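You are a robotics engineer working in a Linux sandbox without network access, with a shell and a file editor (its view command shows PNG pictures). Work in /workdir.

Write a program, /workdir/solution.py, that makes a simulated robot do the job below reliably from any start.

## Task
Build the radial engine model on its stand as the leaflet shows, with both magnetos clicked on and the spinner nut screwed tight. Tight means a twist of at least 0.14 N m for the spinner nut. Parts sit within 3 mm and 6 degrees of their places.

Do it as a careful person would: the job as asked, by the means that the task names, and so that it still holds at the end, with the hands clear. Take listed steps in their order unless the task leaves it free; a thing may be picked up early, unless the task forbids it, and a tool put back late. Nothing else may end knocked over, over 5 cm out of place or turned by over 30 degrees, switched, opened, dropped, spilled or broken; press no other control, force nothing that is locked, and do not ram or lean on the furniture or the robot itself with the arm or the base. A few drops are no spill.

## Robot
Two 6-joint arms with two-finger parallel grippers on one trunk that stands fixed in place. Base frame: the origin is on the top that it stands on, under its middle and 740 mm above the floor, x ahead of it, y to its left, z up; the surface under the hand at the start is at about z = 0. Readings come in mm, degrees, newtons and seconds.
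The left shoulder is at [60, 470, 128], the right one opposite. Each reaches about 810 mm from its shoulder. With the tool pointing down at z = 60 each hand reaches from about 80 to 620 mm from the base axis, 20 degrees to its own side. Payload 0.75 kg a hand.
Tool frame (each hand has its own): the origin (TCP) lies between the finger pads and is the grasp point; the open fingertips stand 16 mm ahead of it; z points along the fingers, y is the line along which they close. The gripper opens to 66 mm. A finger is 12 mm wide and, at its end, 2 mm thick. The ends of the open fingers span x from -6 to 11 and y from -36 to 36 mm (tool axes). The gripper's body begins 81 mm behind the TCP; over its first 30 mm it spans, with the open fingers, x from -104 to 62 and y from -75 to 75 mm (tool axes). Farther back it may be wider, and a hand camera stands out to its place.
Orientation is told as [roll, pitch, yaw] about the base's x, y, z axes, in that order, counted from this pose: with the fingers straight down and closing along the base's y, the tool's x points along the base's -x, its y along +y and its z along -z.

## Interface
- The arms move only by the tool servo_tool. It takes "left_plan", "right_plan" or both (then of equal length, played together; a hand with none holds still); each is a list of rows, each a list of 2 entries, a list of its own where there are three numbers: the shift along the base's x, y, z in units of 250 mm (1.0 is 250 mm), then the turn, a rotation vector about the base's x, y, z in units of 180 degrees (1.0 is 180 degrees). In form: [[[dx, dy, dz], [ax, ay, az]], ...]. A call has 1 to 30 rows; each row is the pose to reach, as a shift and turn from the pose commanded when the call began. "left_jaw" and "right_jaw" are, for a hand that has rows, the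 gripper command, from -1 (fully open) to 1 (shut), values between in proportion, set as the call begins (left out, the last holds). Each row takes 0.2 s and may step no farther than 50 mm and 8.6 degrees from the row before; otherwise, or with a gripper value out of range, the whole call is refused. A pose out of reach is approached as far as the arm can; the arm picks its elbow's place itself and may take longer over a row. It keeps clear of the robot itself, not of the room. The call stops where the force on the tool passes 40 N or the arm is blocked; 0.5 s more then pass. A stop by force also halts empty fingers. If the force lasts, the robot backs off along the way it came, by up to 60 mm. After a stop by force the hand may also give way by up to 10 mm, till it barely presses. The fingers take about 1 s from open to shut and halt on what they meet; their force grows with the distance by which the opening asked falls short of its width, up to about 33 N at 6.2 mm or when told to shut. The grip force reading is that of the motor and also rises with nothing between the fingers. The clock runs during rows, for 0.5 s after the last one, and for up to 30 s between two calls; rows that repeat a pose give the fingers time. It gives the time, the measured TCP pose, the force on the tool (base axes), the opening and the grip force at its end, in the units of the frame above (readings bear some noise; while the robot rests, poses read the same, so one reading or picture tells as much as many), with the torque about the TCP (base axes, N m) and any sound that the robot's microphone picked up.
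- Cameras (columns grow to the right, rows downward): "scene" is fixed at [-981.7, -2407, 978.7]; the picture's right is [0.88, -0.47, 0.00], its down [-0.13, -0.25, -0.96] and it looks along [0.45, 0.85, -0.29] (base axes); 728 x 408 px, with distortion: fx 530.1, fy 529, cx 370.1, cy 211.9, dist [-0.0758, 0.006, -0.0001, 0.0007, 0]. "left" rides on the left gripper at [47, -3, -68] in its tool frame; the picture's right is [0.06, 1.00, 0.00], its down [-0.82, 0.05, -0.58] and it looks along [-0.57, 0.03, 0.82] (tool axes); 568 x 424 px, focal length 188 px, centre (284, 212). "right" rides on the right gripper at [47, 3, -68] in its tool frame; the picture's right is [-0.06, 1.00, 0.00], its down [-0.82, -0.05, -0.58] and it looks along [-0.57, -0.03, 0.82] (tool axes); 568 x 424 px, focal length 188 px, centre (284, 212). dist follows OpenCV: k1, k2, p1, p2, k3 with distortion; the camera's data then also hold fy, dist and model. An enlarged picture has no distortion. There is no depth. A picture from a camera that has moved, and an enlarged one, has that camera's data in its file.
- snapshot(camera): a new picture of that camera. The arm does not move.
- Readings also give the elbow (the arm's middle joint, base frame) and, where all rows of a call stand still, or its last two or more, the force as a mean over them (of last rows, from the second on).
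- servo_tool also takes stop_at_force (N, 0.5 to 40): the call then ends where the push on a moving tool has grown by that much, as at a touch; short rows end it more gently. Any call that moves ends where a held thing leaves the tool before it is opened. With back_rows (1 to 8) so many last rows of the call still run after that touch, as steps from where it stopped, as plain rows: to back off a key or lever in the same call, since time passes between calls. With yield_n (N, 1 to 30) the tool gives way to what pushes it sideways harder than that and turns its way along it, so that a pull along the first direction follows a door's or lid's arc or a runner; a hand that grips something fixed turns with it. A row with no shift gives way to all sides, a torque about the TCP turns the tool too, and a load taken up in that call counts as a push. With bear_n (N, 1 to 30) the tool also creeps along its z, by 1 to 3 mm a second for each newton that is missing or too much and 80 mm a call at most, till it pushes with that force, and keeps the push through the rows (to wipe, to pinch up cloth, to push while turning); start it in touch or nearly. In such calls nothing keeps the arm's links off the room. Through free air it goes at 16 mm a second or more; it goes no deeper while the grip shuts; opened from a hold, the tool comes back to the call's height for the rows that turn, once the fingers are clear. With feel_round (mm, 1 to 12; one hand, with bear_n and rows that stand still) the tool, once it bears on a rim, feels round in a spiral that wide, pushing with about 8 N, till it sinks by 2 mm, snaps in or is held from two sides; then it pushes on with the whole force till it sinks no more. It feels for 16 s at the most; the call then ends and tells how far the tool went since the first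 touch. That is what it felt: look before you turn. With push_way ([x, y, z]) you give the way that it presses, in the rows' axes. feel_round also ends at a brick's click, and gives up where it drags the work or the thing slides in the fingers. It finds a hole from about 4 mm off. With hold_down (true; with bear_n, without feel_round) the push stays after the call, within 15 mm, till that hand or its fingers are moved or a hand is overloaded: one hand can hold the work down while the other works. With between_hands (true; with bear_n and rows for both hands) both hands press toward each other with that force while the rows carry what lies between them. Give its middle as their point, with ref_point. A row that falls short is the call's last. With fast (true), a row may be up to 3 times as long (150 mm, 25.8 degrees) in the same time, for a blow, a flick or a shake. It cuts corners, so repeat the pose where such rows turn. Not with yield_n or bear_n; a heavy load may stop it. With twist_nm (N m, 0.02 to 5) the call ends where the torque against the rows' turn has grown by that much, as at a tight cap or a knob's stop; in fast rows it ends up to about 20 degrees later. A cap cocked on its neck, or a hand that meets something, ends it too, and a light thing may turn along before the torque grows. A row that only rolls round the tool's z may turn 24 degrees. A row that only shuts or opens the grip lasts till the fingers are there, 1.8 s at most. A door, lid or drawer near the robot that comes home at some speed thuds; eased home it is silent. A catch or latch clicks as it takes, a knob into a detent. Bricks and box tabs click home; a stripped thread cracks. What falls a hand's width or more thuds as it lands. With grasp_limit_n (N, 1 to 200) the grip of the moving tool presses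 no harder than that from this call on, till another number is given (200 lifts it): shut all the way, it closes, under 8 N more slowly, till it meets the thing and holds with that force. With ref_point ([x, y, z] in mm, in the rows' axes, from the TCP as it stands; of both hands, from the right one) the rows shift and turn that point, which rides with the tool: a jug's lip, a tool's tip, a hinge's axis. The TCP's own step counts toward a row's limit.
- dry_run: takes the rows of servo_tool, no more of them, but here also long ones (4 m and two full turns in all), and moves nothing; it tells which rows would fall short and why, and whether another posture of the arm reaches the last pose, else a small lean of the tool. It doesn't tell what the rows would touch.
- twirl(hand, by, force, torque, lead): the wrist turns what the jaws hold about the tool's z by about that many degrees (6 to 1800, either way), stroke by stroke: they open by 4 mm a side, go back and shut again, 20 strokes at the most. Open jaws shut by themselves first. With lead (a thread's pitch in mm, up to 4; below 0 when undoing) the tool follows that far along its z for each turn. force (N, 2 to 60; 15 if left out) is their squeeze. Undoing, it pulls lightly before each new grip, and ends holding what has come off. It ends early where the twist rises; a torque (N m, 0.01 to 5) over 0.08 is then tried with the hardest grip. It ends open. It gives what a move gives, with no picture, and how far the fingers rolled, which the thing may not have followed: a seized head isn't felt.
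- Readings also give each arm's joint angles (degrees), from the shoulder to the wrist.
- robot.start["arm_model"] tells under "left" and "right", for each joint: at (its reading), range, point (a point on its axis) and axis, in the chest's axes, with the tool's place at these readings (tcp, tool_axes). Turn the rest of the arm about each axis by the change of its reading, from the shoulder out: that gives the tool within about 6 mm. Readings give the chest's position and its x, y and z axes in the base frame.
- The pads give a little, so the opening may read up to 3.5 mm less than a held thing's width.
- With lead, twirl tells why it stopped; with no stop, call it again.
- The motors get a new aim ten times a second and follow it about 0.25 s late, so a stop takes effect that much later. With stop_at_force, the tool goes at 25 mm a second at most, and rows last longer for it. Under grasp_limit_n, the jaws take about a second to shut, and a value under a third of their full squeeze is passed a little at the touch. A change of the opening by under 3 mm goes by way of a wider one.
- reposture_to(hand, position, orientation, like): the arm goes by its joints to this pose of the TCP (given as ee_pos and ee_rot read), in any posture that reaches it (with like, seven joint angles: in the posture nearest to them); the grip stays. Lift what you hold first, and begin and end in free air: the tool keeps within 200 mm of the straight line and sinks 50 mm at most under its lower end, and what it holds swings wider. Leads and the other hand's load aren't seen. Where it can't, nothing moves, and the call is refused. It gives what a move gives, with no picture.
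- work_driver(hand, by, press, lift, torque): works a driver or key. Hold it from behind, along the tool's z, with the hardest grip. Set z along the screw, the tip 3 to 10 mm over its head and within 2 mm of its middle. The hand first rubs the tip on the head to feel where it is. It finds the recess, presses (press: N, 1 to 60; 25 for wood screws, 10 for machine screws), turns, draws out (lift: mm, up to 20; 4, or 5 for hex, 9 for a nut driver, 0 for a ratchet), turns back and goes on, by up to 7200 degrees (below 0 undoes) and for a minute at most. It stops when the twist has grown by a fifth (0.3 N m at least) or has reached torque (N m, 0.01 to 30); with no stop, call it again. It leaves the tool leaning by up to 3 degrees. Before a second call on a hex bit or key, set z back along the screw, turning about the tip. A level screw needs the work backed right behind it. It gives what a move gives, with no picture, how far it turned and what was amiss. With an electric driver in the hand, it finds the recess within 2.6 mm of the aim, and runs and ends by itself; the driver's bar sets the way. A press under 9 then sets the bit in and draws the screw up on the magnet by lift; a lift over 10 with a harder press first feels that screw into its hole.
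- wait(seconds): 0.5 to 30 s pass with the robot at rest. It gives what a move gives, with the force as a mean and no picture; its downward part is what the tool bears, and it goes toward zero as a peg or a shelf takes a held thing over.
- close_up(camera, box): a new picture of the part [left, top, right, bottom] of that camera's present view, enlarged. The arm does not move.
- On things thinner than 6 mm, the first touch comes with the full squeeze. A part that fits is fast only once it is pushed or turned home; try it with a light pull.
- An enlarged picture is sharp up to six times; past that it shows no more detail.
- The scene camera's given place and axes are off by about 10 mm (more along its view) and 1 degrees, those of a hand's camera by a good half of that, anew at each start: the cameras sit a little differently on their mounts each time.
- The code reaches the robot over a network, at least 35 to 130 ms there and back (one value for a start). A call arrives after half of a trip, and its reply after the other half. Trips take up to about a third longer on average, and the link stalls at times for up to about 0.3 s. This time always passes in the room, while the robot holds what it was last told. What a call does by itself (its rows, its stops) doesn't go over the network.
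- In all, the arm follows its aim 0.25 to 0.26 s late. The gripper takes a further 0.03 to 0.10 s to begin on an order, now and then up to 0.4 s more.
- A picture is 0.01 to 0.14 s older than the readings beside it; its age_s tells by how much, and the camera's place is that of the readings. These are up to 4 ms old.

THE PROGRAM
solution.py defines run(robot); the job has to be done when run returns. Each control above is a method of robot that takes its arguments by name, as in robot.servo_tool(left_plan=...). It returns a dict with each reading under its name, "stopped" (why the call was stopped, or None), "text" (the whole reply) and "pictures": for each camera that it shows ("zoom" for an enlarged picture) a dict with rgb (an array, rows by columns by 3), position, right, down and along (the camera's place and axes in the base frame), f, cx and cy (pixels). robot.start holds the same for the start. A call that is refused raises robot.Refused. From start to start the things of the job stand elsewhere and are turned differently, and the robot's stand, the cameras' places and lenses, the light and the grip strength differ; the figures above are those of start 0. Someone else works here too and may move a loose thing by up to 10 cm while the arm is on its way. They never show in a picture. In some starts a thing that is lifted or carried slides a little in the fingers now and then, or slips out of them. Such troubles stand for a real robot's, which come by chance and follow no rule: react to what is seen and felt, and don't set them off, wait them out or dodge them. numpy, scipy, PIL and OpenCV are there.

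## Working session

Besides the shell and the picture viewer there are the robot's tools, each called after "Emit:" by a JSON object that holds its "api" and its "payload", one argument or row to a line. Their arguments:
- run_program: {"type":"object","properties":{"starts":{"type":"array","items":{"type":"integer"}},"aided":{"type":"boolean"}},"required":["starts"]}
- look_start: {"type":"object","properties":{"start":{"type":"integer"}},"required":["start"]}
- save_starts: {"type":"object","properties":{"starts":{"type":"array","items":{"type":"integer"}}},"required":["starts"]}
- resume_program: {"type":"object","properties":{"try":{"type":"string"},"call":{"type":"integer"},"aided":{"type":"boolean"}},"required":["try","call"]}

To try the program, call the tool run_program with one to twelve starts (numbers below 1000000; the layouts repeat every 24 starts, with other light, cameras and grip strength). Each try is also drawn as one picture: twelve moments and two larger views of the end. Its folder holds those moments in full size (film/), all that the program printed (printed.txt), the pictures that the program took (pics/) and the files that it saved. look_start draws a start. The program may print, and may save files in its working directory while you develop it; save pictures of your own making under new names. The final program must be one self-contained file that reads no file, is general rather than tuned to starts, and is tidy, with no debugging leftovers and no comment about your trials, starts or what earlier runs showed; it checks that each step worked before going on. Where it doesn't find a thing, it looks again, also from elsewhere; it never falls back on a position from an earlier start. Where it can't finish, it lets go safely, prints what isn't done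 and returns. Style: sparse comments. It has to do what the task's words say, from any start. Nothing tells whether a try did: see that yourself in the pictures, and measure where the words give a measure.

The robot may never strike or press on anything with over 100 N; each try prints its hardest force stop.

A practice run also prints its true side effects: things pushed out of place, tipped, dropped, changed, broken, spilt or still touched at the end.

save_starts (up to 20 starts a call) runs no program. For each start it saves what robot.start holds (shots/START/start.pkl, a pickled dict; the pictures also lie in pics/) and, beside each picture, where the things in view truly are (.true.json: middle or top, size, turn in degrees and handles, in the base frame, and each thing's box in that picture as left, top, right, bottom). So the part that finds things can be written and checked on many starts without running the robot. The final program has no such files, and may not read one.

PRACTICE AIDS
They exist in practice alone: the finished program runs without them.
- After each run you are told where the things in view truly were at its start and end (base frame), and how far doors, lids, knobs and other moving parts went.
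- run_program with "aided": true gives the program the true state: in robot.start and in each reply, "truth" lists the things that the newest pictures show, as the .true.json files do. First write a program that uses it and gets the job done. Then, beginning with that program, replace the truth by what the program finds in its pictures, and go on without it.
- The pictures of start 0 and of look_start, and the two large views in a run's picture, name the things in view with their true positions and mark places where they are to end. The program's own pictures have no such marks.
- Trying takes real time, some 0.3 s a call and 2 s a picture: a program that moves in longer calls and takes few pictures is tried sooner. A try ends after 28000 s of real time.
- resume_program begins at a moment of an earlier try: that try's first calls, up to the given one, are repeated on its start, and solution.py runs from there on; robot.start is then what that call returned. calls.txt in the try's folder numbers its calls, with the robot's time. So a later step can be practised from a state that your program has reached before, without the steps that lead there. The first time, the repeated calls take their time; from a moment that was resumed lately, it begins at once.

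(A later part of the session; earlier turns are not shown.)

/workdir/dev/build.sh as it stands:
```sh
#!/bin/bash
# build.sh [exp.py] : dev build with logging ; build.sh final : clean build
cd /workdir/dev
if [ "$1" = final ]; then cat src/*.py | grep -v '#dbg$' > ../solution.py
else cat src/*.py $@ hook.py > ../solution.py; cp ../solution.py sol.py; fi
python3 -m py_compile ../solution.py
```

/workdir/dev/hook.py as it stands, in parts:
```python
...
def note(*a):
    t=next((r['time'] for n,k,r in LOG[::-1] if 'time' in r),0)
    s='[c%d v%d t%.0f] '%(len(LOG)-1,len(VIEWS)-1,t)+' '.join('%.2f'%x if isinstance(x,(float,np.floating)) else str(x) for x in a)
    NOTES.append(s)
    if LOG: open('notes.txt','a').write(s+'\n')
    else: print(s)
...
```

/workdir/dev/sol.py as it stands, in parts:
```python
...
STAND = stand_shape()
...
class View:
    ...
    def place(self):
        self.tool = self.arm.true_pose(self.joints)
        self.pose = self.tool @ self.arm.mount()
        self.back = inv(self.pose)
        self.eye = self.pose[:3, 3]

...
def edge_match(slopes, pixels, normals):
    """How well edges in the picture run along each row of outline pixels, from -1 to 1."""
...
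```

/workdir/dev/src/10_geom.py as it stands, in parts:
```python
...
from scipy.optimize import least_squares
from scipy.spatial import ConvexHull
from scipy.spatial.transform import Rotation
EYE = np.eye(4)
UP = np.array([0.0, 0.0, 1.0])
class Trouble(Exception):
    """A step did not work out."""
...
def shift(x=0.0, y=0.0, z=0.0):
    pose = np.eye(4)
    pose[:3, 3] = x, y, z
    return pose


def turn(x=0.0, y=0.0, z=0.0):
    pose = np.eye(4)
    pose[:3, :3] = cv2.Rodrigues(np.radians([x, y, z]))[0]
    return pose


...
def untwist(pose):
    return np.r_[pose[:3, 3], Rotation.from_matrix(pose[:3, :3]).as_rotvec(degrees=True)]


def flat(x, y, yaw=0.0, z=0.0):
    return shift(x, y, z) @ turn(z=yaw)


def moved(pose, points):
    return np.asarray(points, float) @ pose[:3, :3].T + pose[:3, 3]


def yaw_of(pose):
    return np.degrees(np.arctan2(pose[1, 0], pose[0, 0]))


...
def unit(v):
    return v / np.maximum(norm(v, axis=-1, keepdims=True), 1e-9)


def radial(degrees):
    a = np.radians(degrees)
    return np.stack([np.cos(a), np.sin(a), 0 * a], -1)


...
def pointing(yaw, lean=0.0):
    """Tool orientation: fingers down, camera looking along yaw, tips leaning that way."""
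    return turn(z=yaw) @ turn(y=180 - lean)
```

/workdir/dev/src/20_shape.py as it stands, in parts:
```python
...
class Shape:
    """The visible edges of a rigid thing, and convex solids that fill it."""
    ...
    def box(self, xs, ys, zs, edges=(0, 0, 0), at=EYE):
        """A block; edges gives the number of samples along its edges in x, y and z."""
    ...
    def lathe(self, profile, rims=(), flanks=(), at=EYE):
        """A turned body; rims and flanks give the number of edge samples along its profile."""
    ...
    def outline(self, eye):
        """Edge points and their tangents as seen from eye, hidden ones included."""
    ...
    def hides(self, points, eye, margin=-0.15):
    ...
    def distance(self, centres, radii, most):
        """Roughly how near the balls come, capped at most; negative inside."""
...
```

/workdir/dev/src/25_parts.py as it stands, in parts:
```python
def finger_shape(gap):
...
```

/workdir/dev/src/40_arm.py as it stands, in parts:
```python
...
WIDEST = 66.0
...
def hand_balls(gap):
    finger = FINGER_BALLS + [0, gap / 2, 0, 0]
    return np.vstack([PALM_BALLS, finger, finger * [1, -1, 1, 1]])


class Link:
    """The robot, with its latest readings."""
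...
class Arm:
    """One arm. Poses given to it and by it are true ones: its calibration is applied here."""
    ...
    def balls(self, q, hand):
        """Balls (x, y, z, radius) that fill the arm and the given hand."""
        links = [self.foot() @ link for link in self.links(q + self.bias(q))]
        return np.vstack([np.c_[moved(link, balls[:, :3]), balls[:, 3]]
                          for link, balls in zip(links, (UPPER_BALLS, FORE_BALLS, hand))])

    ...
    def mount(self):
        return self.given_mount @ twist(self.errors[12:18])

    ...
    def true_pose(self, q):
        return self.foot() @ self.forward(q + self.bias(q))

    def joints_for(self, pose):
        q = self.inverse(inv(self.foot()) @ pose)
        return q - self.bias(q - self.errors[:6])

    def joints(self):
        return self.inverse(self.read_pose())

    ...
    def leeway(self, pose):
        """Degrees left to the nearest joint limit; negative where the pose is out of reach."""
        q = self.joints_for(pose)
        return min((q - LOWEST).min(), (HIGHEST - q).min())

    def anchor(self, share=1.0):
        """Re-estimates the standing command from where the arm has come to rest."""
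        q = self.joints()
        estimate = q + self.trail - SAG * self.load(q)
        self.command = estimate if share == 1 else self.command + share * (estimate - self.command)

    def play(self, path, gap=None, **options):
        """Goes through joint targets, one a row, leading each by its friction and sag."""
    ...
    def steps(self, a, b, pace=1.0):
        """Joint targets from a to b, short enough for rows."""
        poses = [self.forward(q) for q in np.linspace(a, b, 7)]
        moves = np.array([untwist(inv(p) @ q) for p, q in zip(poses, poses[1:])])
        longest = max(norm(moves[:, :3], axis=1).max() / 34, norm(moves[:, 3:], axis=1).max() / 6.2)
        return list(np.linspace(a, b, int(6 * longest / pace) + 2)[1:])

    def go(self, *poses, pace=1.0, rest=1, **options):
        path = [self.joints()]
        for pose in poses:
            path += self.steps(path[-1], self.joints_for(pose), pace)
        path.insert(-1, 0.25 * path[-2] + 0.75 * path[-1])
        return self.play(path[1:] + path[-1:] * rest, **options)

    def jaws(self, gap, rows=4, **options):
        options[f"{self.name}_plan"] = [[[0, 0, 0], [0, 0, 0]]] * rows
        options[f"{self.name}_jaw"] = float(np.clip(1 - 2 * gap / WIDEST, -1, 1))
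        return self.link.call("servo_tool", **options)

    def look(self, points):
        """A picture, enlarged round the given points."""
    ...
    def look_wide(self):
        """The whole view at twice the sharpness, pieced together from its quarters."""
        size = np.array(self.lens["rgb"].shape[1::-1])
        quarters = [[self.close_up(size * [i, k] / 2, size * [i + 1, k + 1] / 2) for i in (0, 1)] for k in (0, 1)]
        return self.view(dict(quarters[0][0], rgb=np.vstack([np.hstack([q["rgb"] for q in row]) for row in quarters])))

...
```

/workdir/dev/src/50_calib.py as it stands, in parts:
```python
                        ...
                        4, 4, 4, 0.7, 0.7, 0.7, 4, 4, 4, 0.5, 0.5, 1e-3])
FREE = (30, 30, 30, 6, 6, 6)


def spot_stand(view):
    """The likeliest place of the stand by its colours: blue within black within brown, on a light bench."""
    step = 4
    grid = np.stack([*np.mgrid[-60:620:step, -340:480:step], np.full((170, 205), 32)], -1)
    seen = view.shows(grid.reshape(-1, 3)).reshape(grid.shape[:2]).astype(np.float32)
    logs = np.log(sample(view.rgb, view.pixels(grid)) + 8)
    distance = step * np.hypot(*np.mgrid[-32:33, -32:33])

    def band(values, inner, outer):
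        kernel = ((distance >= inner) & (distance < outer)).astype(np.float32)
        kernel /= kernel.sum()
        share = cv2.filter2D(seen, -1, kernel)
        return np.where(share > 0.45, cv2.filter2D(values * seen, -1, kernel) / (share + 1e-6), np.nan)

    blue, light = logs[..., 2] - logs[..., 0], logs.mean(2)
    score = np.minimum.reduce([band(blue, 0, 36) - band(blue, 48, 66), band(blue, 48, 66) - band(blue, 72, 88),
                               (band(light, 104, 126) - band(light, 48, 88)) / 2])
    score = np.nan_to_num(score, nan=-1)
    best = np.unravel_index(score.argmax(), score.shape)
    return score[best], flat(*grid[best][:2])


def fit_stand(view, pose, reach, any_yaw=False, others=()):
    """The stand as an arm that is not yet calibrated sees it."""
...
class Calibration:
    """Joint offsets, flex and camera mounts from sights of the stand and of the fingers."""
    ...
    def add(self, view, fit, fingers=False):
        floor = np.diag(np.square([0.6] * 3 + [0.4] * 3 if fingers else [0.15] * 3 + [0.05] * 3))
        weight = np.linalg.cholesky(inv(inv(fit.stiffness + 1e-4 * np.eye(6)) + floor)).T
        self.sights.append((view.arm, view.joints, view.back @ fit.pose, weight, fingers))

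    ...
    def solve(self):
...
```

```bash
cd /workdir/dev; cat > src/60_bench.py <<'E'


# ---------------------------------------------------------------- the bench

MARGIN = 14.0  # kept from everything while travelling
FOOT_RADIUS = 105.0
JOINT_WEIGHTS = np.array([7, 7, 5.5, 3.5, 4, 2.5])  # about how far a degree of each joint moves the hand


def block(xs, ys, zs):
    shape = Shape()
    shape.box(xs, ys, zs)
    return shape


def post(*steps):
    shape = Shape()
    for radius, top in steps:
        shape.lathe([(radius, 0), (radius, top)])
    return shape


MAST = post((50, 75), (22, 700))
ARM_FOOT = post((FOOT_RADIUS, 10), (78, 72), (52, 150))
HAND_BLOCK = block((-105, 65), (-76, 76), (-235, 16))
SIDE_WALL = block((-400, 1000), (0, 300), (0, 900))
BACK_WALL = block((0, 300), (-1200, 1200), (0, 900))
CLUTTER = block((-100, 900), (-900, 900), (-300, 38))


class Bench:
    """What is known of the workplace, and how to move through it."""

    def __init__(self, robot):
        self.link = Link(robot)
        self.arms = self.left, self.right = Arm(self.link, "left"), Arm(self.link, "right")
        self.things = []
        self.stand = self.leaflet = None
        self.wall = self.left.shoulder[1] + FOOT_RADIUS

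    def scenery(self, but=None):
        """Shapes and poses of all that stands on the bench."""
        known = [(MAST, EYE), (STAND, self.stand), (LEAFLET, self.leaflet)]
        known += [(ARM_FOOT, shift(*arm.shoulder[:2])) for arm in self.arms]
        known += [(thing.kind.shape, thing.pose) for thing in self.things if thing is not but]
        return [(shape, pose) for shape, pose in known if pose is not None]

    def obstacles(self, arm, but=None):
        other = self.right if arm is self.left else self.left
        back = shift(470) @ turn(y=29) if self.leaflet is None else self.leaflet @ shift(200)
        known = self.scenery(but) + [(HAND_BLOCK, other.pose()), (SIDE_WALL, shift(y=self.wall)), (BACK_WALL, back)]
        return [(shape, inv(pose)) for shape, pose in known]

    def route(self, arm, goal, hand, obstacles):
        """The shortest clear way through a few stations above the straight one, as joint angles."""
        ends = [arm.joints(), arm.joints_for(goal)]
        nodes = list(ends)
        for q in np.linspace(*ends, 3):
            pose = arm.true_pose(q)
            out = (pose[:3, 3] - arm.shoulder) * [1, 1, 0]
            for pull, z in itertools.product((0, 0.3, 0.65, 1), (pose[2, 3] + 15, 130, 190, 250)):
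                station = shift(*(pull * (380 * unit(out) - out) + (z - pose[2, 3]) * UP)) @ pose
                if arm.leeway(station) > 0:
                    nodes.append(arm.joints_for(station))
        nodes = np.array(nodes)
        lengths = norm((nodes[:, None] - nodes) * JOINT_WEIGHTS, axis=2) + 40
        rooms = [clearance(arm.balls(q, hand), obstacles) - 1 for q in ends]
        obstacles = obstacles + [(CLUTTER, shift(z=max(0, 54 - min(lowest(arm.balls(q, hand)) for q in ends))))]
        checked = set()
        while True:
            before = dijkstra(lengths, indices=1, return_predecessors=True)[1]
            way = [0]
            while way[-1] != 1:
                if before[way[-1]] < 0:
                    raise Trouble(f"the {arm.name} hand has no clear way")
                way.append(before[way[-1]])
            legs = [leg for leg in zip(way, way[1:]) if leg not in checked]
            if not legs:
                return nodes[way[1:]]
            a, b = legs[0]
            checked.add((a, b))
            swept = []
            for q in np.linspace(nodes[a], nodes[b], int(lengths[a, b] / 14)):
                need = min(MARGIN, *(rooms + 0.15 * norm((q - ends) * JOINT_WEIGHTS, axis=1)))
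                swept.append(arm.balls(q, hand) + [0, 0, 0, need])
            if clearance(np.vstack(swept), obstacles, 0) < 0:
                lengths[a, b] = lengths[b, a] = 0
                if clearance(swept[-1], obstacles, 0) < 0:
                    lengths[b] = lengths[:, b] = 0

    def travel(self, arm, goal, gap=None):
        """Goes to a pose round all that is known, with whatever the hand holds."""
        hand = np.vstack([hand_balls(arm.gap)] + [hand_balls(gap or 0)] * (gap is not None))
        way = self.route(arm, goal, hand, self.obstacles(arm))
        if not arm.go(way, gap=gap):
            raise Trouble(f"the {arm.name} hand was stopped on its way")
        arm.anchor()

    def park(self, arm):
        spot = shift(*(arm.shoulder * [1, 1, 0] + 250 * radial(5 * arm.side) + 250 * UP)) @ pointing(5 * arm.side)
        if norm(arm.pose()[:3, 3] - spot[:3, 3]) > 30:
            self.travel(arm, spot)

    def use(self, arm):
        self.park(self.right if arm is self.left else self.left)
        return arm

    def first_clear(self, arm, poses):
        """The first of these poses that the open hand can take."""
        obstacles, hand = self.obstacles(arm), hand_balls(WIDEST)
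        for pose in poses:
            if arm.leeway(pose) > 2 and clearance(arm.balls(arm.joints_for(pose), hand), obstacles, 25) > 20:
                return pose
        return None

    def scan(self, arm, point, distance=240, swing=0):
        """A wide picture from as steeply above a point as the arm can get."""
        tries = itertools.product((0, 10, -10, 20, -20, 30, -30, 40, -40), (0, 30, -30, 60, -60, 90, -90))
        pose = self.first_clear(arm, (shift(*point[:2]) @ pointing(arm.heading(point) + swing + yaw, lean)
                                      @ shift(z=-distance)
                                      for lean, yaw in sorted(tries, key=lambda t: abs(t[0]) + abs(t[1]) / 4)))
        if pose is None:
            return []
        self.travel(arm, pose, WIDEST)
        return [arm.look_wide()]


def clearance(balls, obstacles, most=MARGIN):
    for shape, back in obstacles:
        most = shape.distance(moved(back, balls[:, :3]), balls[:, 3], most)
    return most


def lowest(balls):
    return (balls[:, 2] - balls[:, 3]).min()
E
python3 - <<'E'
p='src/10_geom.py';s=open(p).read()
s=s.replace("from scipy.spatial import ConvexHull","from scipy.sparse.csgraph import dijkstra\nfrom scipy.spatial import ConvexHull")
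open(p,'w').write(s)
p='src/40_arm.py';s=open(p).read()
a=s.index("    def go(");b=s.index("    def jaws(")
s=s[:a]+'''    def go(self, way, pace=1.0, rest=2, **options):
        """Goes through joint stations, slowing at each."""
        path = [self.joints()]
        for q in way:
            path += self.steps(path[-1], q, pace)
            path.insert(-1, 0.25 * path[-2] + 0.75 * path[-1])
        return self.play(path[1:] + path[-1:] * rest, **options)

'''+s[b:]
open(p,'w').write(s)
p='src/50_calib.py';s=open(p).read()
s+='''

def calibrate(bench):
    """Finds the stand, and from views all round it what each arm's readings are off by."""
    left = bench.use(bench.left)
    for heading, out in ((-58, 400), (-75, 330), (-45, 330), (-65, 470)):
        bench.travel(left, shift(*(left.shoulder[:2] + out * radial(heading)[:2]), 260) @ pointing(heading, 4), WIDEST)
        stand = spot_stand(left.look_wide())
        views = [left.look(moved(stand, STAND.corners * 1.15))]
        fit = fit_stand(views[0], stand, 40, any_yaw=True)
        note("spot", stand[:2, 3], fit.quality, fit.count)  #dbg
        if fit.quality > 0.58 and fit.count > 330:
            break
    else:
        raise Trouble("the stand was not found")
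    calibration = Calibration(bench.arms, flat(*fit.pose[:2, 3], yaw_of(fit.pose)))
    calibration.add(views[0], fit)
    for arm in bench.arms:
        bench.stand = calibration.stand
        bench.use(arm)
        for yaw, lean, roll in STAND_SIGHTS[arm.name]:
            middle = moved(bench.stand, 45 * UP)
            facing = pointing(arm.heading(middle) + yaw, lean) @ turn(z=roll)
            camera = facing @ arm.mount()
            poses = (shift(*(middle - moved(camera, distance * UP))) @ facing for distance in range(230, 520, 15))
            pose = bench.first_clear(arm, (pose for pose in poses if pose[2, 3] > 165))
            if pose is not None:
                bench.travel(arm, pose, WIDEST)
                view = arm.look(moved(bench.stand, STAND.corners * 1.15))
                fit = fit_stand(view, bench.stand, 50)
                note(arm.name, yaw, lean, roll, fit.quality, fit.count, untwist(inv(bench.stand) @ fit.pose))  #dbg
                if fit.quality > 0.58:
                    views.append(view)
                    calibration.add(view, fit)
                    calibration.solve()
                    bench.stand = calibration.stand
        if sum(view.arm is arm for view in views) < 3:
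            raise Trouble(f"the {arm.name} camera did not make out the stand")
        for gap in (20, 44):
            arm.jaws(gap)
            view = arm.look(moved(arm.pose(), finger_shape(arm.gap).points))
            EXTRA.setdefault('fing', []).append(view.id)  #dbg
    EXTRA['stand'] = [v.id for v in views]  #dbg
    bench.stand = stand_front(views, calibration.stand)


def stand_front(views, stand):
    """The stand's pose, turned by as many slots as its marks ask for."""
    poses, scores = [stand @ turn(z=yaw) for yaw in range(0, 360, 40)], np.zeros(9)
    for view in views:
        view.place()
        slopes = view.slopes(0.8)
        for k, pose in enumerate(poses):
            points, pixels, normals = view.outline(STAND_MARKS, pose)
            shown = ~STAND.hides(points, moved(inv(pose), view.eye))
            if shown.any():
                scores[k] += shown.sum() * edge_match(slopes, pixels[None, shown], normals[shown])[0]
    note("front", scores, untwist(poses[scores.argmax()]))  #dbg
    return poses[scores.argmax()]
'''
s=s.replace("    return score[best], flat(*grid[best][:2])","    return flat(*grid[best][:2])")
s=s.replace('''FREE = (30, 30, 30, 6, 6, 6)
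''','''FREE = (30, 30, 30, 6, 6, 6)
STAND_SIGHTS = {  # swing round the stand, lean, roll
    "left": ((0, 20, 0), (-45, 10, 0), (0, 0, 100), (0, -20, 0), (0, 0, 0), (45, 10, 0), (0, 0, -100)),
    "right": ((0, 32, 0), (-35, 20, 0), (0, 35, 60), (0, 5, 0), (35, 20, 0), (0, 35, -60))}
''')
open(p,'w').write(s)
E
git init -q . 2>/dev/null; mv src/50_calib.py src/65_calib.py
cat > x4.py <<'E'
SURVEY={'left':((230,470),(480,470),(400,250),(150,290),(170,70)),'right':((170,-60),(400,-60),(540,-240),(330,-290),(140,-230))}
def run(robot):
    bench=Bench(robot);calibrate(bench)
    EXTRA['errors']={a.name:a.errors for a in bench.arms};EXTRA['standpose']=bench.stand;EXTRA['survey']=[]
    for arm in bench.arms[::-1]:
        bench.use(arm)
        for p in SURVEY[arm.name]:
            V=bench.scan(arm,p);EXTRA['survey']+=[v.id for v in V];note(p,[untwist(v.tool@turn(y=180)) for v in V])
E
./build.sh x4.py
```

```text
(no output)
```

Emit:
{"api": "run_program", "payload": {
  "starts": [4]
}}

```text
start 4: the program ran to its end; ended at 90 s after 87 calls; force stops 0; side effects: none; picture: runs/010_start4/film.png
truly, at the start (base frame, mm): engine stand middle [342.0, 28.0, 69.0], turned -89.0 degrees; exhaust ring middle [415.0, -224.0, 6.0], turned -93.0 degrees; engine cylinder middle [121.0, 105.0, 15.0], turned -20.0 degrees; engine cylinder middle [241.0, 381.0, 15.0], turned -71.0 degrees; engine cylinder middle [253.0, 282.0, 15.0], turned 145.0 degrees; engine cylinder middle [258.0, 192.0, 15.0], turned -167.0 degrees; engine cylinder middle [184.0, -3.0, 15.0], turned -90.0 degrees; engine cylinder middle [103.0, 250.0, 15.0], turned -105.0 degrees; engine cylinder middle [394.0, 152.0, 15.0], turned 6.0 degrees; engine cylinder middle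 [343.0, 270.0, 15.0], turned 73.0 degrees; engine cylinder middle [504.0, 375.0, 15.0], turned -85.0 degrees; front crankcase middle [260.0, -129.0, 15.0], turned -103.0 degrees; ignition ring middle [217.0, -279.0, 10.0], turned -44.0 degrees; brass spacer middle [599.0, -256.0, 6.0], turned -110.0 degrees; wooden propeller middle [471.0, -8.0, 7.0], turned -89.0 degrees; magneto middle [343.0, -346.0, 11.0], turned 16.0 degrees
truly, at the end (base frame, mm): engine stand middle [342.0, 28.0, 69.0], turned -89.0 degrees; exhaust ring middle [415.0, -224.0, 6.0], turned -93.0 degrees; engine cylinder middle [121.0, 105.0, 15.0], turned -20.0 degrees; engine cylinder middle [241.0, 381.0, 15.0], turned -71.0 degrees; engine cylinder middle [253.0, 282.0, 15.0], turned 145.0 degrees; engine cylinder middle [258.0, 192.0, 15.0], turned -167.0 degrees; engine cylinder middle [184.0, -3.0, 15.0], turned -90.0 degrees; engine cylinder middle [103.0, 250.0, 15.0], turned -105.0 degrees; engine cylinder middle [394.0, 152.0, 15.0], turned 6.0 degrees; engine cylinder middle [343.0, 270.0, 15.0], turned 73.0 degrees; engine cylinder middle [504.0, 375.0, 15.0], turned -85.0 degrees; front crankcase middle [260.0, -129.0, 15.0], turned -103.0 degrees; ignition ring middle [217.0, -279.0, 10.0], turned -44.0 degrees; gear housing middle [169.0, 214.0, 11.0], turned -123.0 degrees; brass spacer middle [599.0, -256.0, 6.0], turned -110.0 degrees; wooden propeller middle [471.0, -8.0, 7.0], turned -89.0 degrees
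```

```bash
cd /workdir/dev; cat ../runs/010*/notes.txt | cut -c1-250
```

```text
[c7 v1 t6] spot [352.  20.] 0.76 571
[c9 v2 t10] left -45 10 0 0.77 551 [ 0.17  4.09 -0.35 -1.17 -1.94 -0.03]
[c11 v3 t13] left 0 0 100 0.76 551 [-0.87  0.51 -0.66 -0.22  0.22 -0.1 ]
[c13 v4 t18] left 0 0 0 0.75 541 [ 0.39  0.09 -0.01  0.1   0.    0.02]
[c15 v5 t21] left 45 10 0 0.77 539 [-0.32 -0.03  0.18  0.05  0.09 -0.02]
[c22 v8 t34] right 0 32 0 0.76 483 [ -8.08 -22.09  -3.56   1.7    3.52  -2.66]
[c24 v9 t37] right -35 20 0 0.78 522 [-0.38 10.3  -5.1   0.21  0.38  0.46]
[c26 v10 t41] right 0 35 60 0.78 512 [-1.4  -3.64 -1.74 -0.1  -0.24 -0.06]
[c28 v11 t45] right 0 5 0 0.77 543 [ 0.21 -0.05 -0.48  0.03  0.1  -0.02]
[c30 v12 t49] right 35 20 0 0.78 522 [ 0.28  0.34  0.46 -0.07  0.06 -0.1 ]
[c32 v13 t52] right 0 35 -60 0.76 509 [ 0.12 -0.35 -0.17 -0.05  0.03  0.03]
[c36 v15 t56] front [ 52.84  28.67  26.31  44.79  80.61  87.02 258.27  77.78  65.14] [341.43  28.15   0.     0.     0.   -88.59]
[c41 v16 t60] (170, -60) [array([169.85, -61.56, 239.89,  -0.15,   0.14,  74.95])]
[c46 v17 t63] (400, -60) [array([372.7 , -90.88, 235.95,   4.82,  -9.22,  50.59])]
[c51 v18 t66] (540, -240) [array([ 505.39, -257.49,  235.7 ,    2.02,   -9.93,   25.04])]
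[c56 v19 t69] (330, -290) [array([ 328.6 , -290.28,  240.56,    0.26,   -0.12,   34.05])]
[c61 v20 t72] (140, -230) [array([ 140.38, -231.6 ,  241.34,   -0.12,    0.16,   71.24])]
[c67 v21 t77] (230, 470) [array([231.19, 470.45, 239.99,   0.21,  -0.25,   0.41])]
[c72 v22 t81] (480, 470) [array([479.91, 472.78, 238.19,   0.11,   0.28,  -0.3 ])]
[c77 v23 t84] (400, 250) [array([401.71, 247.03, 239.13,   0.  ,   0.06, -32.96])]
[c82 v24 t87] (150, 290) [array([185.4 , 216.41, 227.02,  11.04,  17.7 , -62.55])]
[c87 v25 t90] (170, 70) [array([168.75,  69.34, 238.72,  -0.16,  -0.07, -75.25])]
[c87 v25 t90] real s 74.60 cpu 8.29
```

Emit:
{"api": "run_program", "payload": {
  "starts": [0,2,8,9,10,11,17,19,20,23]
}}

```text
start 0: the program ran to its end; ended at 94 s after 91 calls; force stops 0; side effects: none; picture: runs/011_start0/film.png
truly, at the start (base frame, mm): engine stand middle [325.0, 164.0, 69.0], turned -90.0 degrees; exhaust ring middle [430.0, -30.0, 6.0], turned -90.0 degrees; engine cylinder middle [284.0, 329.0, 15.0], turned -80.0 degrees; engine cylinder middle [187.0, 339.0, 15.0], turned -174.0 degrees; engine cylinder middle [479.0, 388.0, 15.0], turned -58.0 degrees; engine cylinder middle [171.0, 262.0, 15.0], turned 154.0 degrees; engine cylinder middle [589.0, 458.0, 15.0], turned 160.0 degrees; engine cylinder middle [317.0, 527.0, 15.0], turned 111.0 degrees; engine cylinder middle [412.0, 500.0, 15.0], turned 122.0 degrees; engine cylinder middle [413.0, 388.0, 15.0], turned -82.0 degrees; front crankcase middle [126.0, 55.0, 15.0], turned 109.0 degrees; ignition ring middle [135.0, -139.0, 10.0], turned 58.0 degrees; gear housing middle [356.0, 355.0, 11.0], turned 176.0 degrees; brass spacer middle [429.0, -268.0, 6.0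], turned -94.0 degrees; wooden propeller middle [454.0, 189.0, 7.0], turned -88.0 degrees; magneto middle [604.0, -153.0, 11.0], turned 1.0 degrees
truly, at the end (base frame, mm): engine stand middle [325.0, 164.0, 69.0], turned -90.0 degrees; exhaust ring middle [430.0, -30.0, 6.0], turned -90.0 degrees; engine cylinder middle [284.0, 329.0, 15.0], turned -80.0 degrees; engine cylinder middle [187.0, 339.0, 15.0], turned -174.0 degrees; engine cylinder middle [479.0, 388.0, 15.0], turned -58.0 degrees; engine cylinder middle [171.0, 262.0, 15.0], turned 154.0 degrees; engine cylinder middle [589.0, 458.0, 15.0], turned 160.0 degrees; engine cylinder middle [317.0, 527.0, 15.0], turned 111.0 degrees; engine cylinder middle [412.0, 500.0, 15.0], turned 122.0 degrees; engine cylinder middle [413.0, 388.0, 15.0], turned -82.0 degrees; front crankcase middle [126.0, 55.0, 15.0], turned 109.0 degrees; ignition ring middle [135.0, -139.0, 10.0], turned 58.0 degrees; gear housing middle [356.0, 355.0, 11.0], turned 176.0 degrees; brass spacer middle [429.0, -268.0, 6.0], turned -94.0 degrees; wooden propeller middle [454.0, 189.0, 7.0], turned -88.0 degrees; magneto middle [604.0, -153.0, 11.0], turned 1.0 degrees

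start 2: the program ran to its end; ended at 101 s after 91 calls; force stops 0; side effects: none; picture: runs/011_start2/film.png
truly, at the start (base frame, mm): engine stand middle [351.0, 71.0, 69.0], turned -93.0 degrees; exhaust ring middle [430.0, -130.0, 6.0], turned -90.0 degrees; engine cylinder middle [162.0, 162.0, 15.0], turned -67.0 degrees; engine cylinder middle [150.0, 66.0, 15.0], turned 50.0 degrees; engine cylinder middle [389.0, 545.0, 15.0], turned 157.0 degrees; engine cylinder middle [151.0, 283.0, 15.0], turned 172.0 degrees; engine cylinder middle [244.0, 246.0, 15.0], turned 18.0 degrees; engine cylinder middle [325.0, 377.0, 15.0], turned 88.0 degrees; engine cylinder middle [378.0, 279.0, 15.0], turned 12.0 degrees; engine cylinder middle [588.0, 348.0, 15.0], turned -162.0 degrees; engine cylinder middle [485.0, 257.0, 15.0], turned 124.0 degrees; front crankcase middle [167.0, -84.0, 15.0], turned -60.0 degrees; ignition ring middle [163.0, -253.0, 10.0], turned 121.0 degrees; gear housing middle [268.0, 358.0, 11.0], turned -144.0 degrees; brass spacer middle [571.0, -249.0, 6.0], turned 54.0 degrees; wooden propeller middle [487.0, 75.0, 7.0], turned -92.0 degrees
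truly, at the end (base frame, mm): engine stand middle [351.0, 71.0, 69.0], turned -93.0 degrees; exhaust ring middle [430.0, -130.0, 6.0], turned -90.0 degrees; engine cylinder middle [162.0, 162.0, 15.0], turned -67.0 degrees; engine cylinder middle [150.0, 66.0, 15.0], turned 50.0 degrees; engine cylinder middle [389.0, 545.0, 15.0], turned 157.0 degrees; engine cylinder middle [151.0, 283.0, 15.0], turned 172.0 degrees; engine cylinder middle [244.0, 246.0, 15.0], turned 18.0 degrees; engine cylinder middle [325.0, 377.0, 15.0], turned 88.0 degrees; engine cylinder middle [378.0, 279.0, 15.0], turned 12.0 degrees; engine cylinder middle [588.0, 348.0, 15.0], turned -162.0 degrees; engine cylinder middle [485.0, 257.0, 15.0], turned 124.0 degrees; front crankcase middle [167.0, -84.0, 15.0], turned -60.0 degrees; ignition ring middle [163.0, -253.0, 10.0], turned 121.0 degrees; gear housing middle [268.0, 358.0, 11.0], turned -144.0 degrees; brass spacer middle [571.0, -249.0, 6.0], turned 54.0 degrees; wooden propeller middle [487.0, 75.0, 7.0], turned -92.0 degrees

start 8: the program ran to its end; ended at 101 s after 89 calls; force stops 0; side effects: none; picture: runs/011_start8/film.png
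truly, at the start (base frame, mm): engine stand middle [327.0, 184.0, 69.0], turned -89.0 degrees; exhaust ring middle [423.0, -16.0, 6.0], turned -93.0 degrees; engine cylinder middle [120.0, 224.0, 15.0], turned -29.0 degrees; engine cylinder middle [364.0, 602.0, 15.0], turned 85.0 degrees; engine cylinder middle [157.0, 313.0, 15.0], turned 29.0 degrees; engine cylinder middle [455.0, 578.0, 15.0], turned 84.0 degrees; engine cylinder middle [482.0, 367.0, 15.0], turned 118.0 degrees; engine cylinder middle [222.0, 569.0, 15.0], turned 72.0 degrees; engine cylinder middle [204.0, 391.0, 15.0], turned 15.0 degrees; engine cylinder middle [345.0, 339.0, 15.0], turned -142.0 degrees; engine cylinder middle [415.0, 496.0, 15.0], turned -23.0 degrees; front crankcase middle [104.0, 111.0, 15.0], turned 70.0 degrees; ignition ring middle [135.0, -49.0, 10.0], turned -176.0 degrees; gear housing middle [314.0, 522.0, 11.0], turned 2.0 degrees; brass spacer middle [390.0, -220.0, 6.0], turned -165.0 degrees; wooden propeller middle [465.0, 210.0, 7.0], turned -83.0 degrees
truly, at the end (base frame, mm): engine stand middle [327.0, 184.0, 69.0], turned -89.0 degrees; exhaust ring middle [423.0, -16.0, 6.0], turned -93.0 degrees; engine cylinder middle [120.0, 224.0, 15.0], turned -29.0 degrees; engine cylinder middle [364.0, 602.0, 15.0], turned 85.0 degrees; engine cylinder middle [157.0, 313.0, 15.0], turned 29.0 degrees; engine cylinder middle [455.0, 578.0, 15.0], turned 84.0 degrees; engine cylinder middle [482.0, 367.0, 15.0], turned 118.0 degrees; engine cylinder middle [222.0, 569.0, 15.0], turned 72.0 degrees; engine cylinder middle [204.0, 391.0, 15.0], turned 15.0 degrees; engine cylinder middle [345.0, 339.0, 15.0], turned -142.0 degrees; engine cylinder middle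 [415.0, 496.0, 15.0], turned -23.0 degrees; front crankcase middle [104.0, 111.0, 15.0], turned 70.0 degrees; ignition ring middle [135.0, -49.0, 10.0], turned -176.0 degrees; gear housing middle [314.0, 522.0, 11.0], turned 2.0 degrees; brass spacer middle [390.0, -220.0, 6.0], turned -165.0 degrees; wooden propeller middle [465.0, 210.0, 7.0], turned -83.0 degrees

start 9: the program ran to its end; ended at 96 s after 91 calls; force stops 0; side effects: none; picture: runs/011_start9/film.png
truly, at the start (base frame, mm): engine stand middle [333.0, 96.0, 69.0], turned -89.0 degrees; exhaust ring middle [378.0, -119.0, 6.0], turned -92.0 degrees; engine cylinder middle [301.0, 236.0, 15.0], turned 5.0 degrees; engine cylinder middle [416.0, 373.0, 15.0], turned 100.0 degrees; engine cylinder middle [219.0, 345.0, 15.0], turned 11.0 degrees; engine cylinder middle [74.0, 222.0, 15.0], turned 42.0 degrees; engine cylinder middle [156.0, 139.0, 15.0], turned -25.0 degrees; engine cylinder middle [110.0, 333.0, 15.0], turned -34.0 degrees; engine cylinder middle [427.0, 282.0, 15.0], turned 13.0 degrees; engine cylinder middle [546.0, 365.0, 15.0], turned 161.0 degrees; engine cylinder middle [520.0, 433.0, 15.0], turned -162.0 degrees; front crankcase middle [154.0, -34.0, 15.0], turned -30.0 degrees; ignition ring middle [136.0, -233.0, 10.0], turned 64.0 degrees; gear housing middle [257.0, 415.0, 11.0], turned -124.0 degrees; brass spacer middle [437.0, -290.0, 6.0], turned 104.0 degrees; wooden propeller middle [492.0, 130.0, 7.0], turned -96.0 degrees
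truly, at the end (base frame, mm): engine stand middle [333.0, 96.0, 69.0], turned -89.0 degrees; exhaust ring middle [378.0, -119.0, 6.0], turned -92.0 degrees; engine cylinder middle [301.0, 236.0, 15.0], turned 5.0 degrees; engine cylinder middle [416.0, 373.0, 15.0], turned 100.0 degrees; engine cylinder middle [219.0, 345.0, 15.0], turned 11.0 degrees; engine cylinder middle [74.0, 222.0, 15.0], turned 42.0 degrees; engine cylinder middle [156.0, 139.0, 15.0], turned -25.0 degrees; engine cylinder middle [110.0, 333.0, 15.0], turned -34.0 degrees; engine cylinder middle [427.0, 282.0, 15.0], turned 13.0 degrees; engine cylinder middle [546.0, 365.0, 15.0], turned 161.0 degrees; engine cylinder middle [520.0, 433.0, 15.0], turned -162.0 degrees; front crankcase middle [154.0, -34.0, 15.0], turned -30.0 degrees; ignition ring middle [136.0, -233.0, 10.0], turned 64.0 degrees; gear housing middle [257.0, 415.0, 11.0], turned -124.0 degrees; brass spacer middle [437.0, -290.0, 6.0], turned 104.0 degrees; wooden propeller middle [492.0, 130.0, 7.0], turned -96.0 degrees

start 10: the program ran to its end; ended at 105 s after 91 calls; force stops 0; side effects: none; picture: runs/011_start10/film.png
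truly, at the start (base frame, mm): engine stand middle [333.0, 63.0, 69.0], turned -89.0 degrees; exhaust ring middle [392.0, -155.0, 6.0], turned -92.0 degrees; engine cylinder middle [274.0, 208.0, 15.0], turned -16.0 degrees; engine cylinder middle [268.0, 285.0, 15.0], turned 13.0 degrees; engine cylinder middle [69.0, 258.0, 15.0], turned 20.0 degrees; engine cylinder middle [171.0, 267.0, 15.0], turned 65.0 degrees; engine cylinder middle [371.0, 328.0, 15.0], turned 33.0 degrees; engine cylinder middle [247.0, 365.0, 15.0], turned -99.0 degrees; engine cylinder middle [375.0, 453.0, 15.0], turned -24.0 degrees; engine cylinder middle [448.0, 268.0, 15.0], turned -101.0 degrees; engine cylinder middle [561.0, 352.0, 15.0], turned 61.0 degrees; front crankcase middle [126.0, 24.0, 15.0], turned -34.0 degrees; ignition ring middle [170.0, -214.0, 10.0], turned 96.0 degrees; gear housing middle [293.0, 462.0, 11.0], turned -48.0 degrees; brass spacer middle [542.0, -182.0, 6.0], turned 1.0 degrees; wooden propeller middle [489.0, 71.0, 7.0], turned -80.0 degrees
truly, at the end (base frame, mm): engine stand middle [333.0, 63.0, 69.0], turned -89.0 degrees; exhaust ring middle [392.0, -155.0, 6.0], turned -92.0 degrees; engine cylinder middle [274.0, 208.0, 15.0], turned -16.0 degrees; engine cylinder middle [268.0, 285.0, 15.0], turned 13.0 degrees; engine cylinder middle [69.0, 258.0, 15.0], turned 20.0 degrees; engine cylinder middle [171.0, 267.0, 15.0], turned 65.0 degrees; engine cylinder middle [371.0, 328.0, 15.0], turned 33.0 degrees; engine cylinder middle [247.0, 365.0, 15.0], turned -99.0 degrees; engine cylinder middle [375.0, 453.0, 15.0], turned -24.0 degrees; engine cylinder middle [448.0, 268.0, 15.0], turned -101.0 degrees; engine cylinder middle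 [561.0, 352.0, 15.0], turned 61.0 degrees; front crankcase middle [126.0, 24.0, 15.0], turned -34.0 degrees; ignition ring middle [170.0, -214.0, 10.0], turned 96.0 degrees; gear housing middle [293.0, 462.0, 11.0], turned -48.0 degrees; brass spacer middle [542.0, -182.0, 6.0], turned 1.0 degrees; wooden propeller middle [489.0, 71.0, 7.0], turned -80.0 degrees

start 11: the program ran to its end; ended at 100 s after 91 calls; force stops 0; side effects: none; picture: runs/011_start11/film.png
truly, at the start (base frame, mm): engine stand middle [331.0, 67.0, 69.0], turned -91.0 degrees; exhaust ring middle [430.0, -130.0, 6.0], turned -90.0 degrees; engine cylinder middle [386.0, 374.0, 15.0], turned -6.0 degrees; engine cylinder middle [288.0, 254.0, 15.0], turned 155.0 degrees; engine cylinder middle [138.0, 70.0, 15.0], turned -165.0 degrees; engine cylinder middle [284.0, 362.0, 15.0], turned -3.0 degrees; engine cylinder middle [86.0, 171.0, 15.0], turned -41.0 degrees; engine cylinder middle [176.0, 238.0, 15.0], turned 71.0 degrees; engine cylinder middle [391.0, 206.0, 15.0], turned 30.0 degrees; engine cylinder middle [481.0, 319.0, 15.0], turned -98.0 degrees; engine cylinder middle [576.0, 376.0, 15.0], turned 157.0 degrees; front crankcase middle [265.0, -85.0, 15.0], turned -90.0 degrees; ignition ring middle [166.0, -213.0, 10.0], turned -89.0 degrees; gear housing middle [257.0, 521.0, 11.0], turned 132.0 degrees; brass spacer middle [540.0, -265.0, 6.0], turned -121.0 degrees; wooden propeller middle [494.0, 86.0, 7.0], turned -93.0 degrees
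truly, at the end (base frame, mm): engine stand middle [331.0, 67.0, 69.0], turned -91.0 degrees; exhaust ring middle [430.0, -130.0, 6.0], turned -90.0 degrees; engine cylinder middle [386.0, 374.0, 15.0], turned -6.0 degrees; engine cylinder middle [288.0, 254.0, 15.0], turned 155.0 degrees; engine cylinder middle [138.0, 70.0, 15.0], turned -165.0 degrees; engine cylinder middle [284.0, 362.0, 15.0], turned -3.0 degrees; engine cylinder middle [86.0, 171.0, 15.0], turned -41.0 degrees; engine cylinder middle [176.0, 238.0, 15.0], turned 71.0 degrees; engine cylinder middle [391.0, 206.0, 15.0], turned 30.0 degrees; engine cylinder middle [481.0, 319.0, 15.0], turned -98.0 degrees; engine cylinder middle [576.0, 376.0, 15.0], turned 157.0 degrees; front crankcase middle [265.0, -85.0, 15.0], turned -90.0 degrees; ignition ring middle [166.0, -213.0, 10.0], turned -89.0 degrees; gear housing middle [257.0, 521.0, 11.0], turned 132.0 degrees; brass spacer middle [540.0, -265.0, 6.0], turned -121.0 degrees; wooden propeller middle [494.0, 86.0, 7.0], turned -93.0 degrees

start 17: the program ran to its end; ended at 103 s after 91 calls; force stops 0; side effects: none; picture: runs/011_start17/film.png
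truly, at the start (base frame, mm): engine stand middle [344.0, 123.0, 69.0], turned -87.0 degrees; exhaust ring middle [430.0, -80.0, 6.0], turned -90.0 degrees; engine cylinder middle [134.0, 68.0, 15.0], turned 77.0 degrees; engine cylinder middle [108.0, 338.0, 15.0], turned -74.0 degrees; engine cylinder middle [229.0, 467.0, 15.0], turned -19.0 degrees; engine cylinder middle [389.0, 266.0, 15.0], turned 0.0 degrees; engine cylinder middle [459.0, 343.0, 15.0], turned 15.0 degrees; engine cylinder middle [590.0, 457.0, 15.0], turned 174.0 degrees; engine cylinder middle [327.0, 536.0, 15.0], turned 142.0 degrees; engine cylinder middle [462.0, 425.0, 15.0], turned -133.0 degrees; front crankcase middle [259.0, -38.0, 15.0], turned -92.0 degrees; ignition ring middle [242.0, -152.0, 10.0], turned -92.0 degrees; gear housing middle [307.0, 311.0, 11.0], turned 118.0 degrees; brass spacer middle [630.0, -137.0, 6.0], turned 129.0 degrees; wooden propeller middle [475.0, 172.0, 7.0], turned -89.0 degrees; magneto middle [580.0, -121.0, 11.0], turned 10.0 degrees
truly, at the end (base frame, mm): engine stand middle [344.0, 123.0, 69.0], turned -87.0 degrees; exhaust ring middle [430.0, -80.0, 6.0], turned -90.0 degrees; engine cylinder middle [134.0, 68.0, 15.0], turned 77.0 degrees; engine cylinder middle [108.0, 338.0, 15.0], turned -74.0 degrees; engine cylinder middle [229.0, 467.0, 15.0], turned -19.0 degrees; engine cylinder middle [389.0, 266.0, 15.0], turned 0.0 degrees; engine cylinder middle [459.0, 343.0, 15.0], turned 15.0 degrees; engine cylinder middle [590.0, 457.0, 15.0], turned 174.0 degrees; engine cylinder middle [327.0, 536.0, 15.0], turned 142.0 degrees; engine cylinder middle [462.0, 425.0, 15.0], turned -133.0 degrees; front crankcase middle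 [259.0, -38.0, 15.0], turned -92.0 degrees; ignition ring middle [242.0, -152.0, 10.0], turned -92.0 degrees; gear housing middle [307.0, 311.0, 11.0], turned 118.0 degrees; brass spacer middle [630.0, -137.0, 6.0], turned 129.0 degrees; wooden propeller middle [475.0, 172.0, 7.0], turned -89.0 degrees; magneto middle [580.0, -121.0, 11.0], turned 10.0 degrees

start 19: the program ran to its end; ended at 93 s after 87 calls; force stops 0; side effects: none; picture: runs/011_start19/film.png
truly, at the start (base frame, mm): engine stand middle [162.0, 102.0, 69.0], turned 176.0 degrees; exhaust ring middle [430.0, -130.0, 6.0], turned -90.0 degrees; engine cylinder middle [177.0, 294.0, 15.0], turned 77.0 degrees; engine cylinder middle [275.0, 261.0, 15.0], turned -32.0 degrees; engine cylinder middle [197.0, 430.0, 15.0], turned -115.0 degrees; engine cylinder middle [373.0, 68.0, 15.0], turned 33.0 degrees; engine cylinder middle [405.0, 376.0, 15.0], turned 46.0 degrees; engine cylinder middle [308.0, 351.0, 15.0], turned -154.0 degrees; engine cylinder middle [568.0, 353.0, 15.0], turned -108.0 degrees; engine cylinder middle [407.0, 301.0, 15.0], turned -2.0 degrees; engine cylinder middle [323.0, 467.0, 15.0], turned -103.0 degrees; front crankcase middle [228.0, -63.0, 15.0], turned -107.0 degrees; ignition ring middle [270.0, -208.0, 10.0], turned -89.0 degrees; gear housing middle [454.0, 490.0, 11.0], turned 27.0 degrees; brass spacer middle [503.0, -289.0, 6.0], turned 102.0 degrees; wooden propeller middle [490.0, 119.0, 7.0], turned -90.0 degrees
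truly, at the end (base frame, mm): engine stand middle [162.0, 102.0, 69.0], turned 176.0 degrees; exhaust ring middle [430.0, -130.0, 6.0], turned -90.0 degrees; engine cylinder middle [177.0, 294.0, 15.0], turned 77.0 degrees; engine cylinder middle [275.0, 261.0, 15.0], turned -32.0 degrees; engine cylinder middle [197.0, 430.0, 15.0], turned -115.0 degrees; engine cylinder middle [373.0, 68.0, 15.0], turned 33.0 degrees; engine cylinder middle [405.0, 376.0, 15.0], turned 46.0 degrees; engine cylinder middle [308.0, 351.0, 15.0], turned -154.0 degrees; engine cylinder middle [568.0, 353.0, 15.0], turned -108.0 degrees; engine cylinder middle [407.0, 301.0, 15.0], turned -2.0 degrees; engine cylinder middle [323.0, 467.0, 15.0], turned -103.0 degrees; front crankcase middle [228.0, -63.0, 15.0], turned -107.0 degrees; ignition ring middle [270.0, -208.0, 10.0], turned -89.0 degrees; gear housing middle [454.0, 490.0, 11.0], turned 27.0 degrees; brass spacer middle [503.0, -289.0, 6.0], turned 102.0 degrees; wooden propeller middle [490.0, 119.0, 7.0], turned -90.0 degrees

start 20: the program ran to its end; ended at 97 s after 91 calls; force stops 0; side effects: none; picture: runs/011_start20/film.png
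truly, at the start (base frame, mm): engine stand middle [330.0, 80.0, 69.0], turned -90.0 degrees; exhaust ring middle [421.0, -141.0, 6.0], turned -87.0 degrees; engine cylinder middle [286.0, 376.0, 15.0], turned 60.0 degrees; engine cylinder middle [382.0, 499.0, 15.0], turned 71.0 degrees; engine cylinder middle [123.0, 92.0, 15.0], turned 33.0 degrees; engine cylinder middle [314.0, 236.0, 15.0], turned -13.0 degrees; engine cylinder middle [187.0, 181.0, 15.0], turned 45.0 degrees; engine cylinder middle [247.0, 503.0, 15.0], turned -80.0 degrees; engine cylinder middle [429.0, 222.0, 15.0], turned -17.0 degrees; engine cylinder middle [421.0, 345.0, 15.0], turned -175.0 degrees; engine cylinder middle [461.0, 439.0, 15.0], turned -180.0 degrees; front crankcase middle [144.0, -7.0, 15.0], turned 5.0 degrees; ignition ring middle [218.0, -207.0, 10.0], turned -37.0 degrees; brass spacer middle [585.0, -333.0, 6.0], turned -108.0 degrees; wooden propeller middle [502.0, 153.0, 7.0], turned -91.0 degrees; magneto middle [578.0, -177.0, 11.0], turned -180.0 degrees
truly, at the end (base frame, mm): engine stand middle [330.0, 80.0, 69.0], turned -90.0 degrees; exhaust ring middle [421.0, -141.0, 6.0], turned -87.0 degrees; engine cylinder middle [286.0, 376.0, 15.0], turned 60.0 degrees; engine cylinder middle [382.0, 499.0, 15.0], turned 71.0 degrees; engine cylinder middle [123.0, 92.0, 15.0], turned 33.0 degrees; engine cylinder middle [314.0, 236.0, 15.0], turned -13.0 degrees; engine cylinder middle [187.0, 181.0, 15.0], turned 45.0 degrees; engine cylinder middle [247.0, 503.0, 15.0], turned -80.0 degrees; engine cylinder middle [429.0, 222.0, 15.0], turned -17.0 degrees; engine cylinder middle [421.0, 345.0, 15.0], turned -175.0 degrees; engine cylinder middle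 [461.0, 439.0, 15.0], turned -180.0 degrees; front crankcase middle [144.0, -7.0, 15.0], turned 5.0 degrees; ignition ring middle [218.0, -207.0, 10.0], turned -37.0 degrees; brass spacer middle [585.0, -333.0, 6.0], turned -108.0 degrees; wooden propeller middle [502.0, 153.0, 7.0], turned -91.0 degrees; magneto middle [578.0, -177.0, 11.0], turned -180.0 degrees

start 23: the program ran to its end; ended at 28 s after 19 calls; force stops 0; side effects: none; picture: runs/011_start23/film.png
truly, at the start (base frame, mm): engine stand middle [330.0, 80.0, 69.0], turned -90.0 degrees; exhaust ring middle [391.0, -164.0, 6.0], turned -98.0 degrees; engine cylinder middle [258.0, 235.0, 15.0], turned 2.0 degrees; engine cylinder middle [173.0, 147.0, 15.0], turned -107.0 degrees; engine cylinder middle [289.0, 397.0, 15.0], turned -9.0 degrees; engine cylinder middle [413.0, 462.0, 15.0], turned 39.0 degrees; engine cylinder middle [232.0, 316.0, 15.0], turned 94.0 degrees; engine cylinder middle [345.0, 281.0, 15.0], turned 60.0 degrees; engine cylinder middle [445.0, 262.0, 15.0], turned 125.0 degrees; engine cylinder middle [515.0, 385.0, 15.0], turned 36.0 degrees; engine cylinder middle [78.0, 349.0, 15.0], turned 17.0 degrees; front crankcase middle [158.0, 26.0, 15.0], turned 137.0 degrees; ignition ring middle [167.0, -146.0, 10.0], turned 21.0 degrees; brass spacer middle [542.0, -208.0, 6.0], turned 113.0 degrees; wooden propeller middle [478.0, 96.0, 7.0], turned -97.0 degrees; magneto middle [261.0, -226.0, 11.0], turned 14.0 degrees
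truly, at the end (base frame, mm): engine stand middle [303.0, 3.0, 69.0], turned -90.0 degrees; exhaust ring middle [391.0, -164.0, 6.0], turned -98.0 degrees; engine cylinder middle [258.0, 235.0, 15.0], turned 2.0 degrees; engine cylinder middle [173.0, 147.0, 15.0], turned -107.0 degrees; engine cylinder middle [289.0, 397.0, 15.0], turned -9.0 degrees; engine cylinder middle [413.0, 462.0, 15.0], turned 39.0 degrees; engine cylinder middle [232.0, 316.0, 15.0], turned 94.0 degrees; engine cylinder middle [345.0, 281.0, 15.0], turned 60.0 degrees; engine cylinder middle [445.0, 262.0, 15.0], turned 125.0 degrees; engine cylinder middle [515.0, 385.0, 15.0], turned 36.0 degrees; engine cylinder middle [78.0, 349.0, 15.0], turned 17.0 degrees; front crankcase middle [158.0, 26.0, 15.0], turned 137.0 degrees; ignition ring middle [167.0, -146.0, 10.0], turned 21.0 degrees; gear housing middle [93.0, 282.0, 11.0], turned 69.0 degrees; brass spacer middle [542.0, -208.0, 6.0], turned 113.0 degrees; wooden propeller middle [478.0, 96.0, 7.0], turned -97.0 degrees
Traceback (most recent call last):
  File "solution.py", line 986, in run
    try: _run(_Rec(robot))
         ~~~~^^^^^^^^^^^^^
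  File "solution.py", line 944, in run
    bench=Bench(robot);calibrate(bench)
                       ~~~~~~~~~^^^^^^^
  File "solution.py", line 920, in calibrate
    raise Trouble(f"the {arm.name} camera did not make out the stand")
<run_path>.Trouble: the left camera did not make out the stand
```

```bash
cd /workdir/dev; grep -h -E "front|spot|Trouble|Error|  > |real" ../runs/011*/notes.txt | cut -c1-200
```

```text
[c7 v1 t5] spot [324. 164.] 0.77 547
[c40 v17 t61] front [ 73.62  47.47  37.22  47.92  69.62  92.84 295.23  89.28  68.7 ] [325.22 165.91   0.    -0.    -0.   -90.26]
[c91 v27 t93] real s 92.79 cpu 9.00
[c7 v1 t8] spot [328.  40.] 0.72 566
[c40 v17 t67] front [ 67.46  20.13  26.95  53.59  82.62  95.22 253.72 101.61  81.39] [325.36  62.     0.     0.     0.   -89.11]
[c91 v27 t104] real s 101.75 cpu 9.67
[c7 v1 t6] spot [340.  76.] 0.72 566
[c40 v17 t64] front [ 34.25  21.87  33.36  42.7   73.06  87.97 242.4  102.51  51.89] [333.8   66.86   0.    -0.    -0.   -90.87]
[c91 v27 t99] real s 95.07 cpu 9.13
[c7 v1 t8] spot [340. 140.] 0.73 562
[c40 v17 t67] front [ 76.31  52.04  17.83  30.04  39.48  80.91  81.38 231.13  81.05] [349.89 123.91   0.     0.     0.   -86.09]
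[c91 v27 t103] real s 105.33 cpu 10.29
[c7 v1 t8] spot [168.  92.] 0.79 541
[c36 v15 t60] front [ 69.56  79.54  67.04  45.93 210.66  25.45  50.85  59.79  39.96] [157.58 100.61   0.     0.     0.   176.79]
[c87 v25 t93] real s 89.68 cpu 8.74
[c7 v1 t7] spot [368.  64.] 0.74 561
[c40 v17 t65] front [ 54.92  22.46  28.09  60.01  82.    85.79 252.   108.61  77.55] [346.05  68.     0.    -0.    -0.   -93.12]
[c91 v27 t100] real s 96.30 cpu 9.54
[c7 v1 t7] spot [336. 104.] 0.74 564
[c40 v17 t63] front [ 62.06  53.53  23.47  38.9   55.02  71.43  97.83 257.1   85.38] [329.22  80.2    0.    -0.    -0.   -90.02]
[c91 v27 t97] real s 97.58 cpu 9.72
[c7 v1 t7] spot [340.  80.] 0.71 571
    raise Trouble(f"the {arm.name} camera did not make out the stand")
<run_path>.Trouble: the left camera did not make out the stand
[c19 v7 t28] real s 22.71 cpu 1.71
[c7 v1 t9] spot [312. 188.] 0.80 540
[c38 v16 t65] front [ 79.57  49.27  31.09  38.88  50.71  57.42  85.29 285.41  75.88] [326.02 183.09   0.     0.     0.   -89.26]
[c89 v26 t100] real s 94.73 cpu 8.90
[c7 v1 t7] spot [332.  92.] 0.70 565
[c40 v17 t63] front [ 75.77  64.62  30.62  37.11  61.3   79.08  91.61 259.12  86.13] [333.26  97.54   0.     0.     0.   -88.19]
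[c91 v27 t95] real s 93.21 cpu 8.96
```

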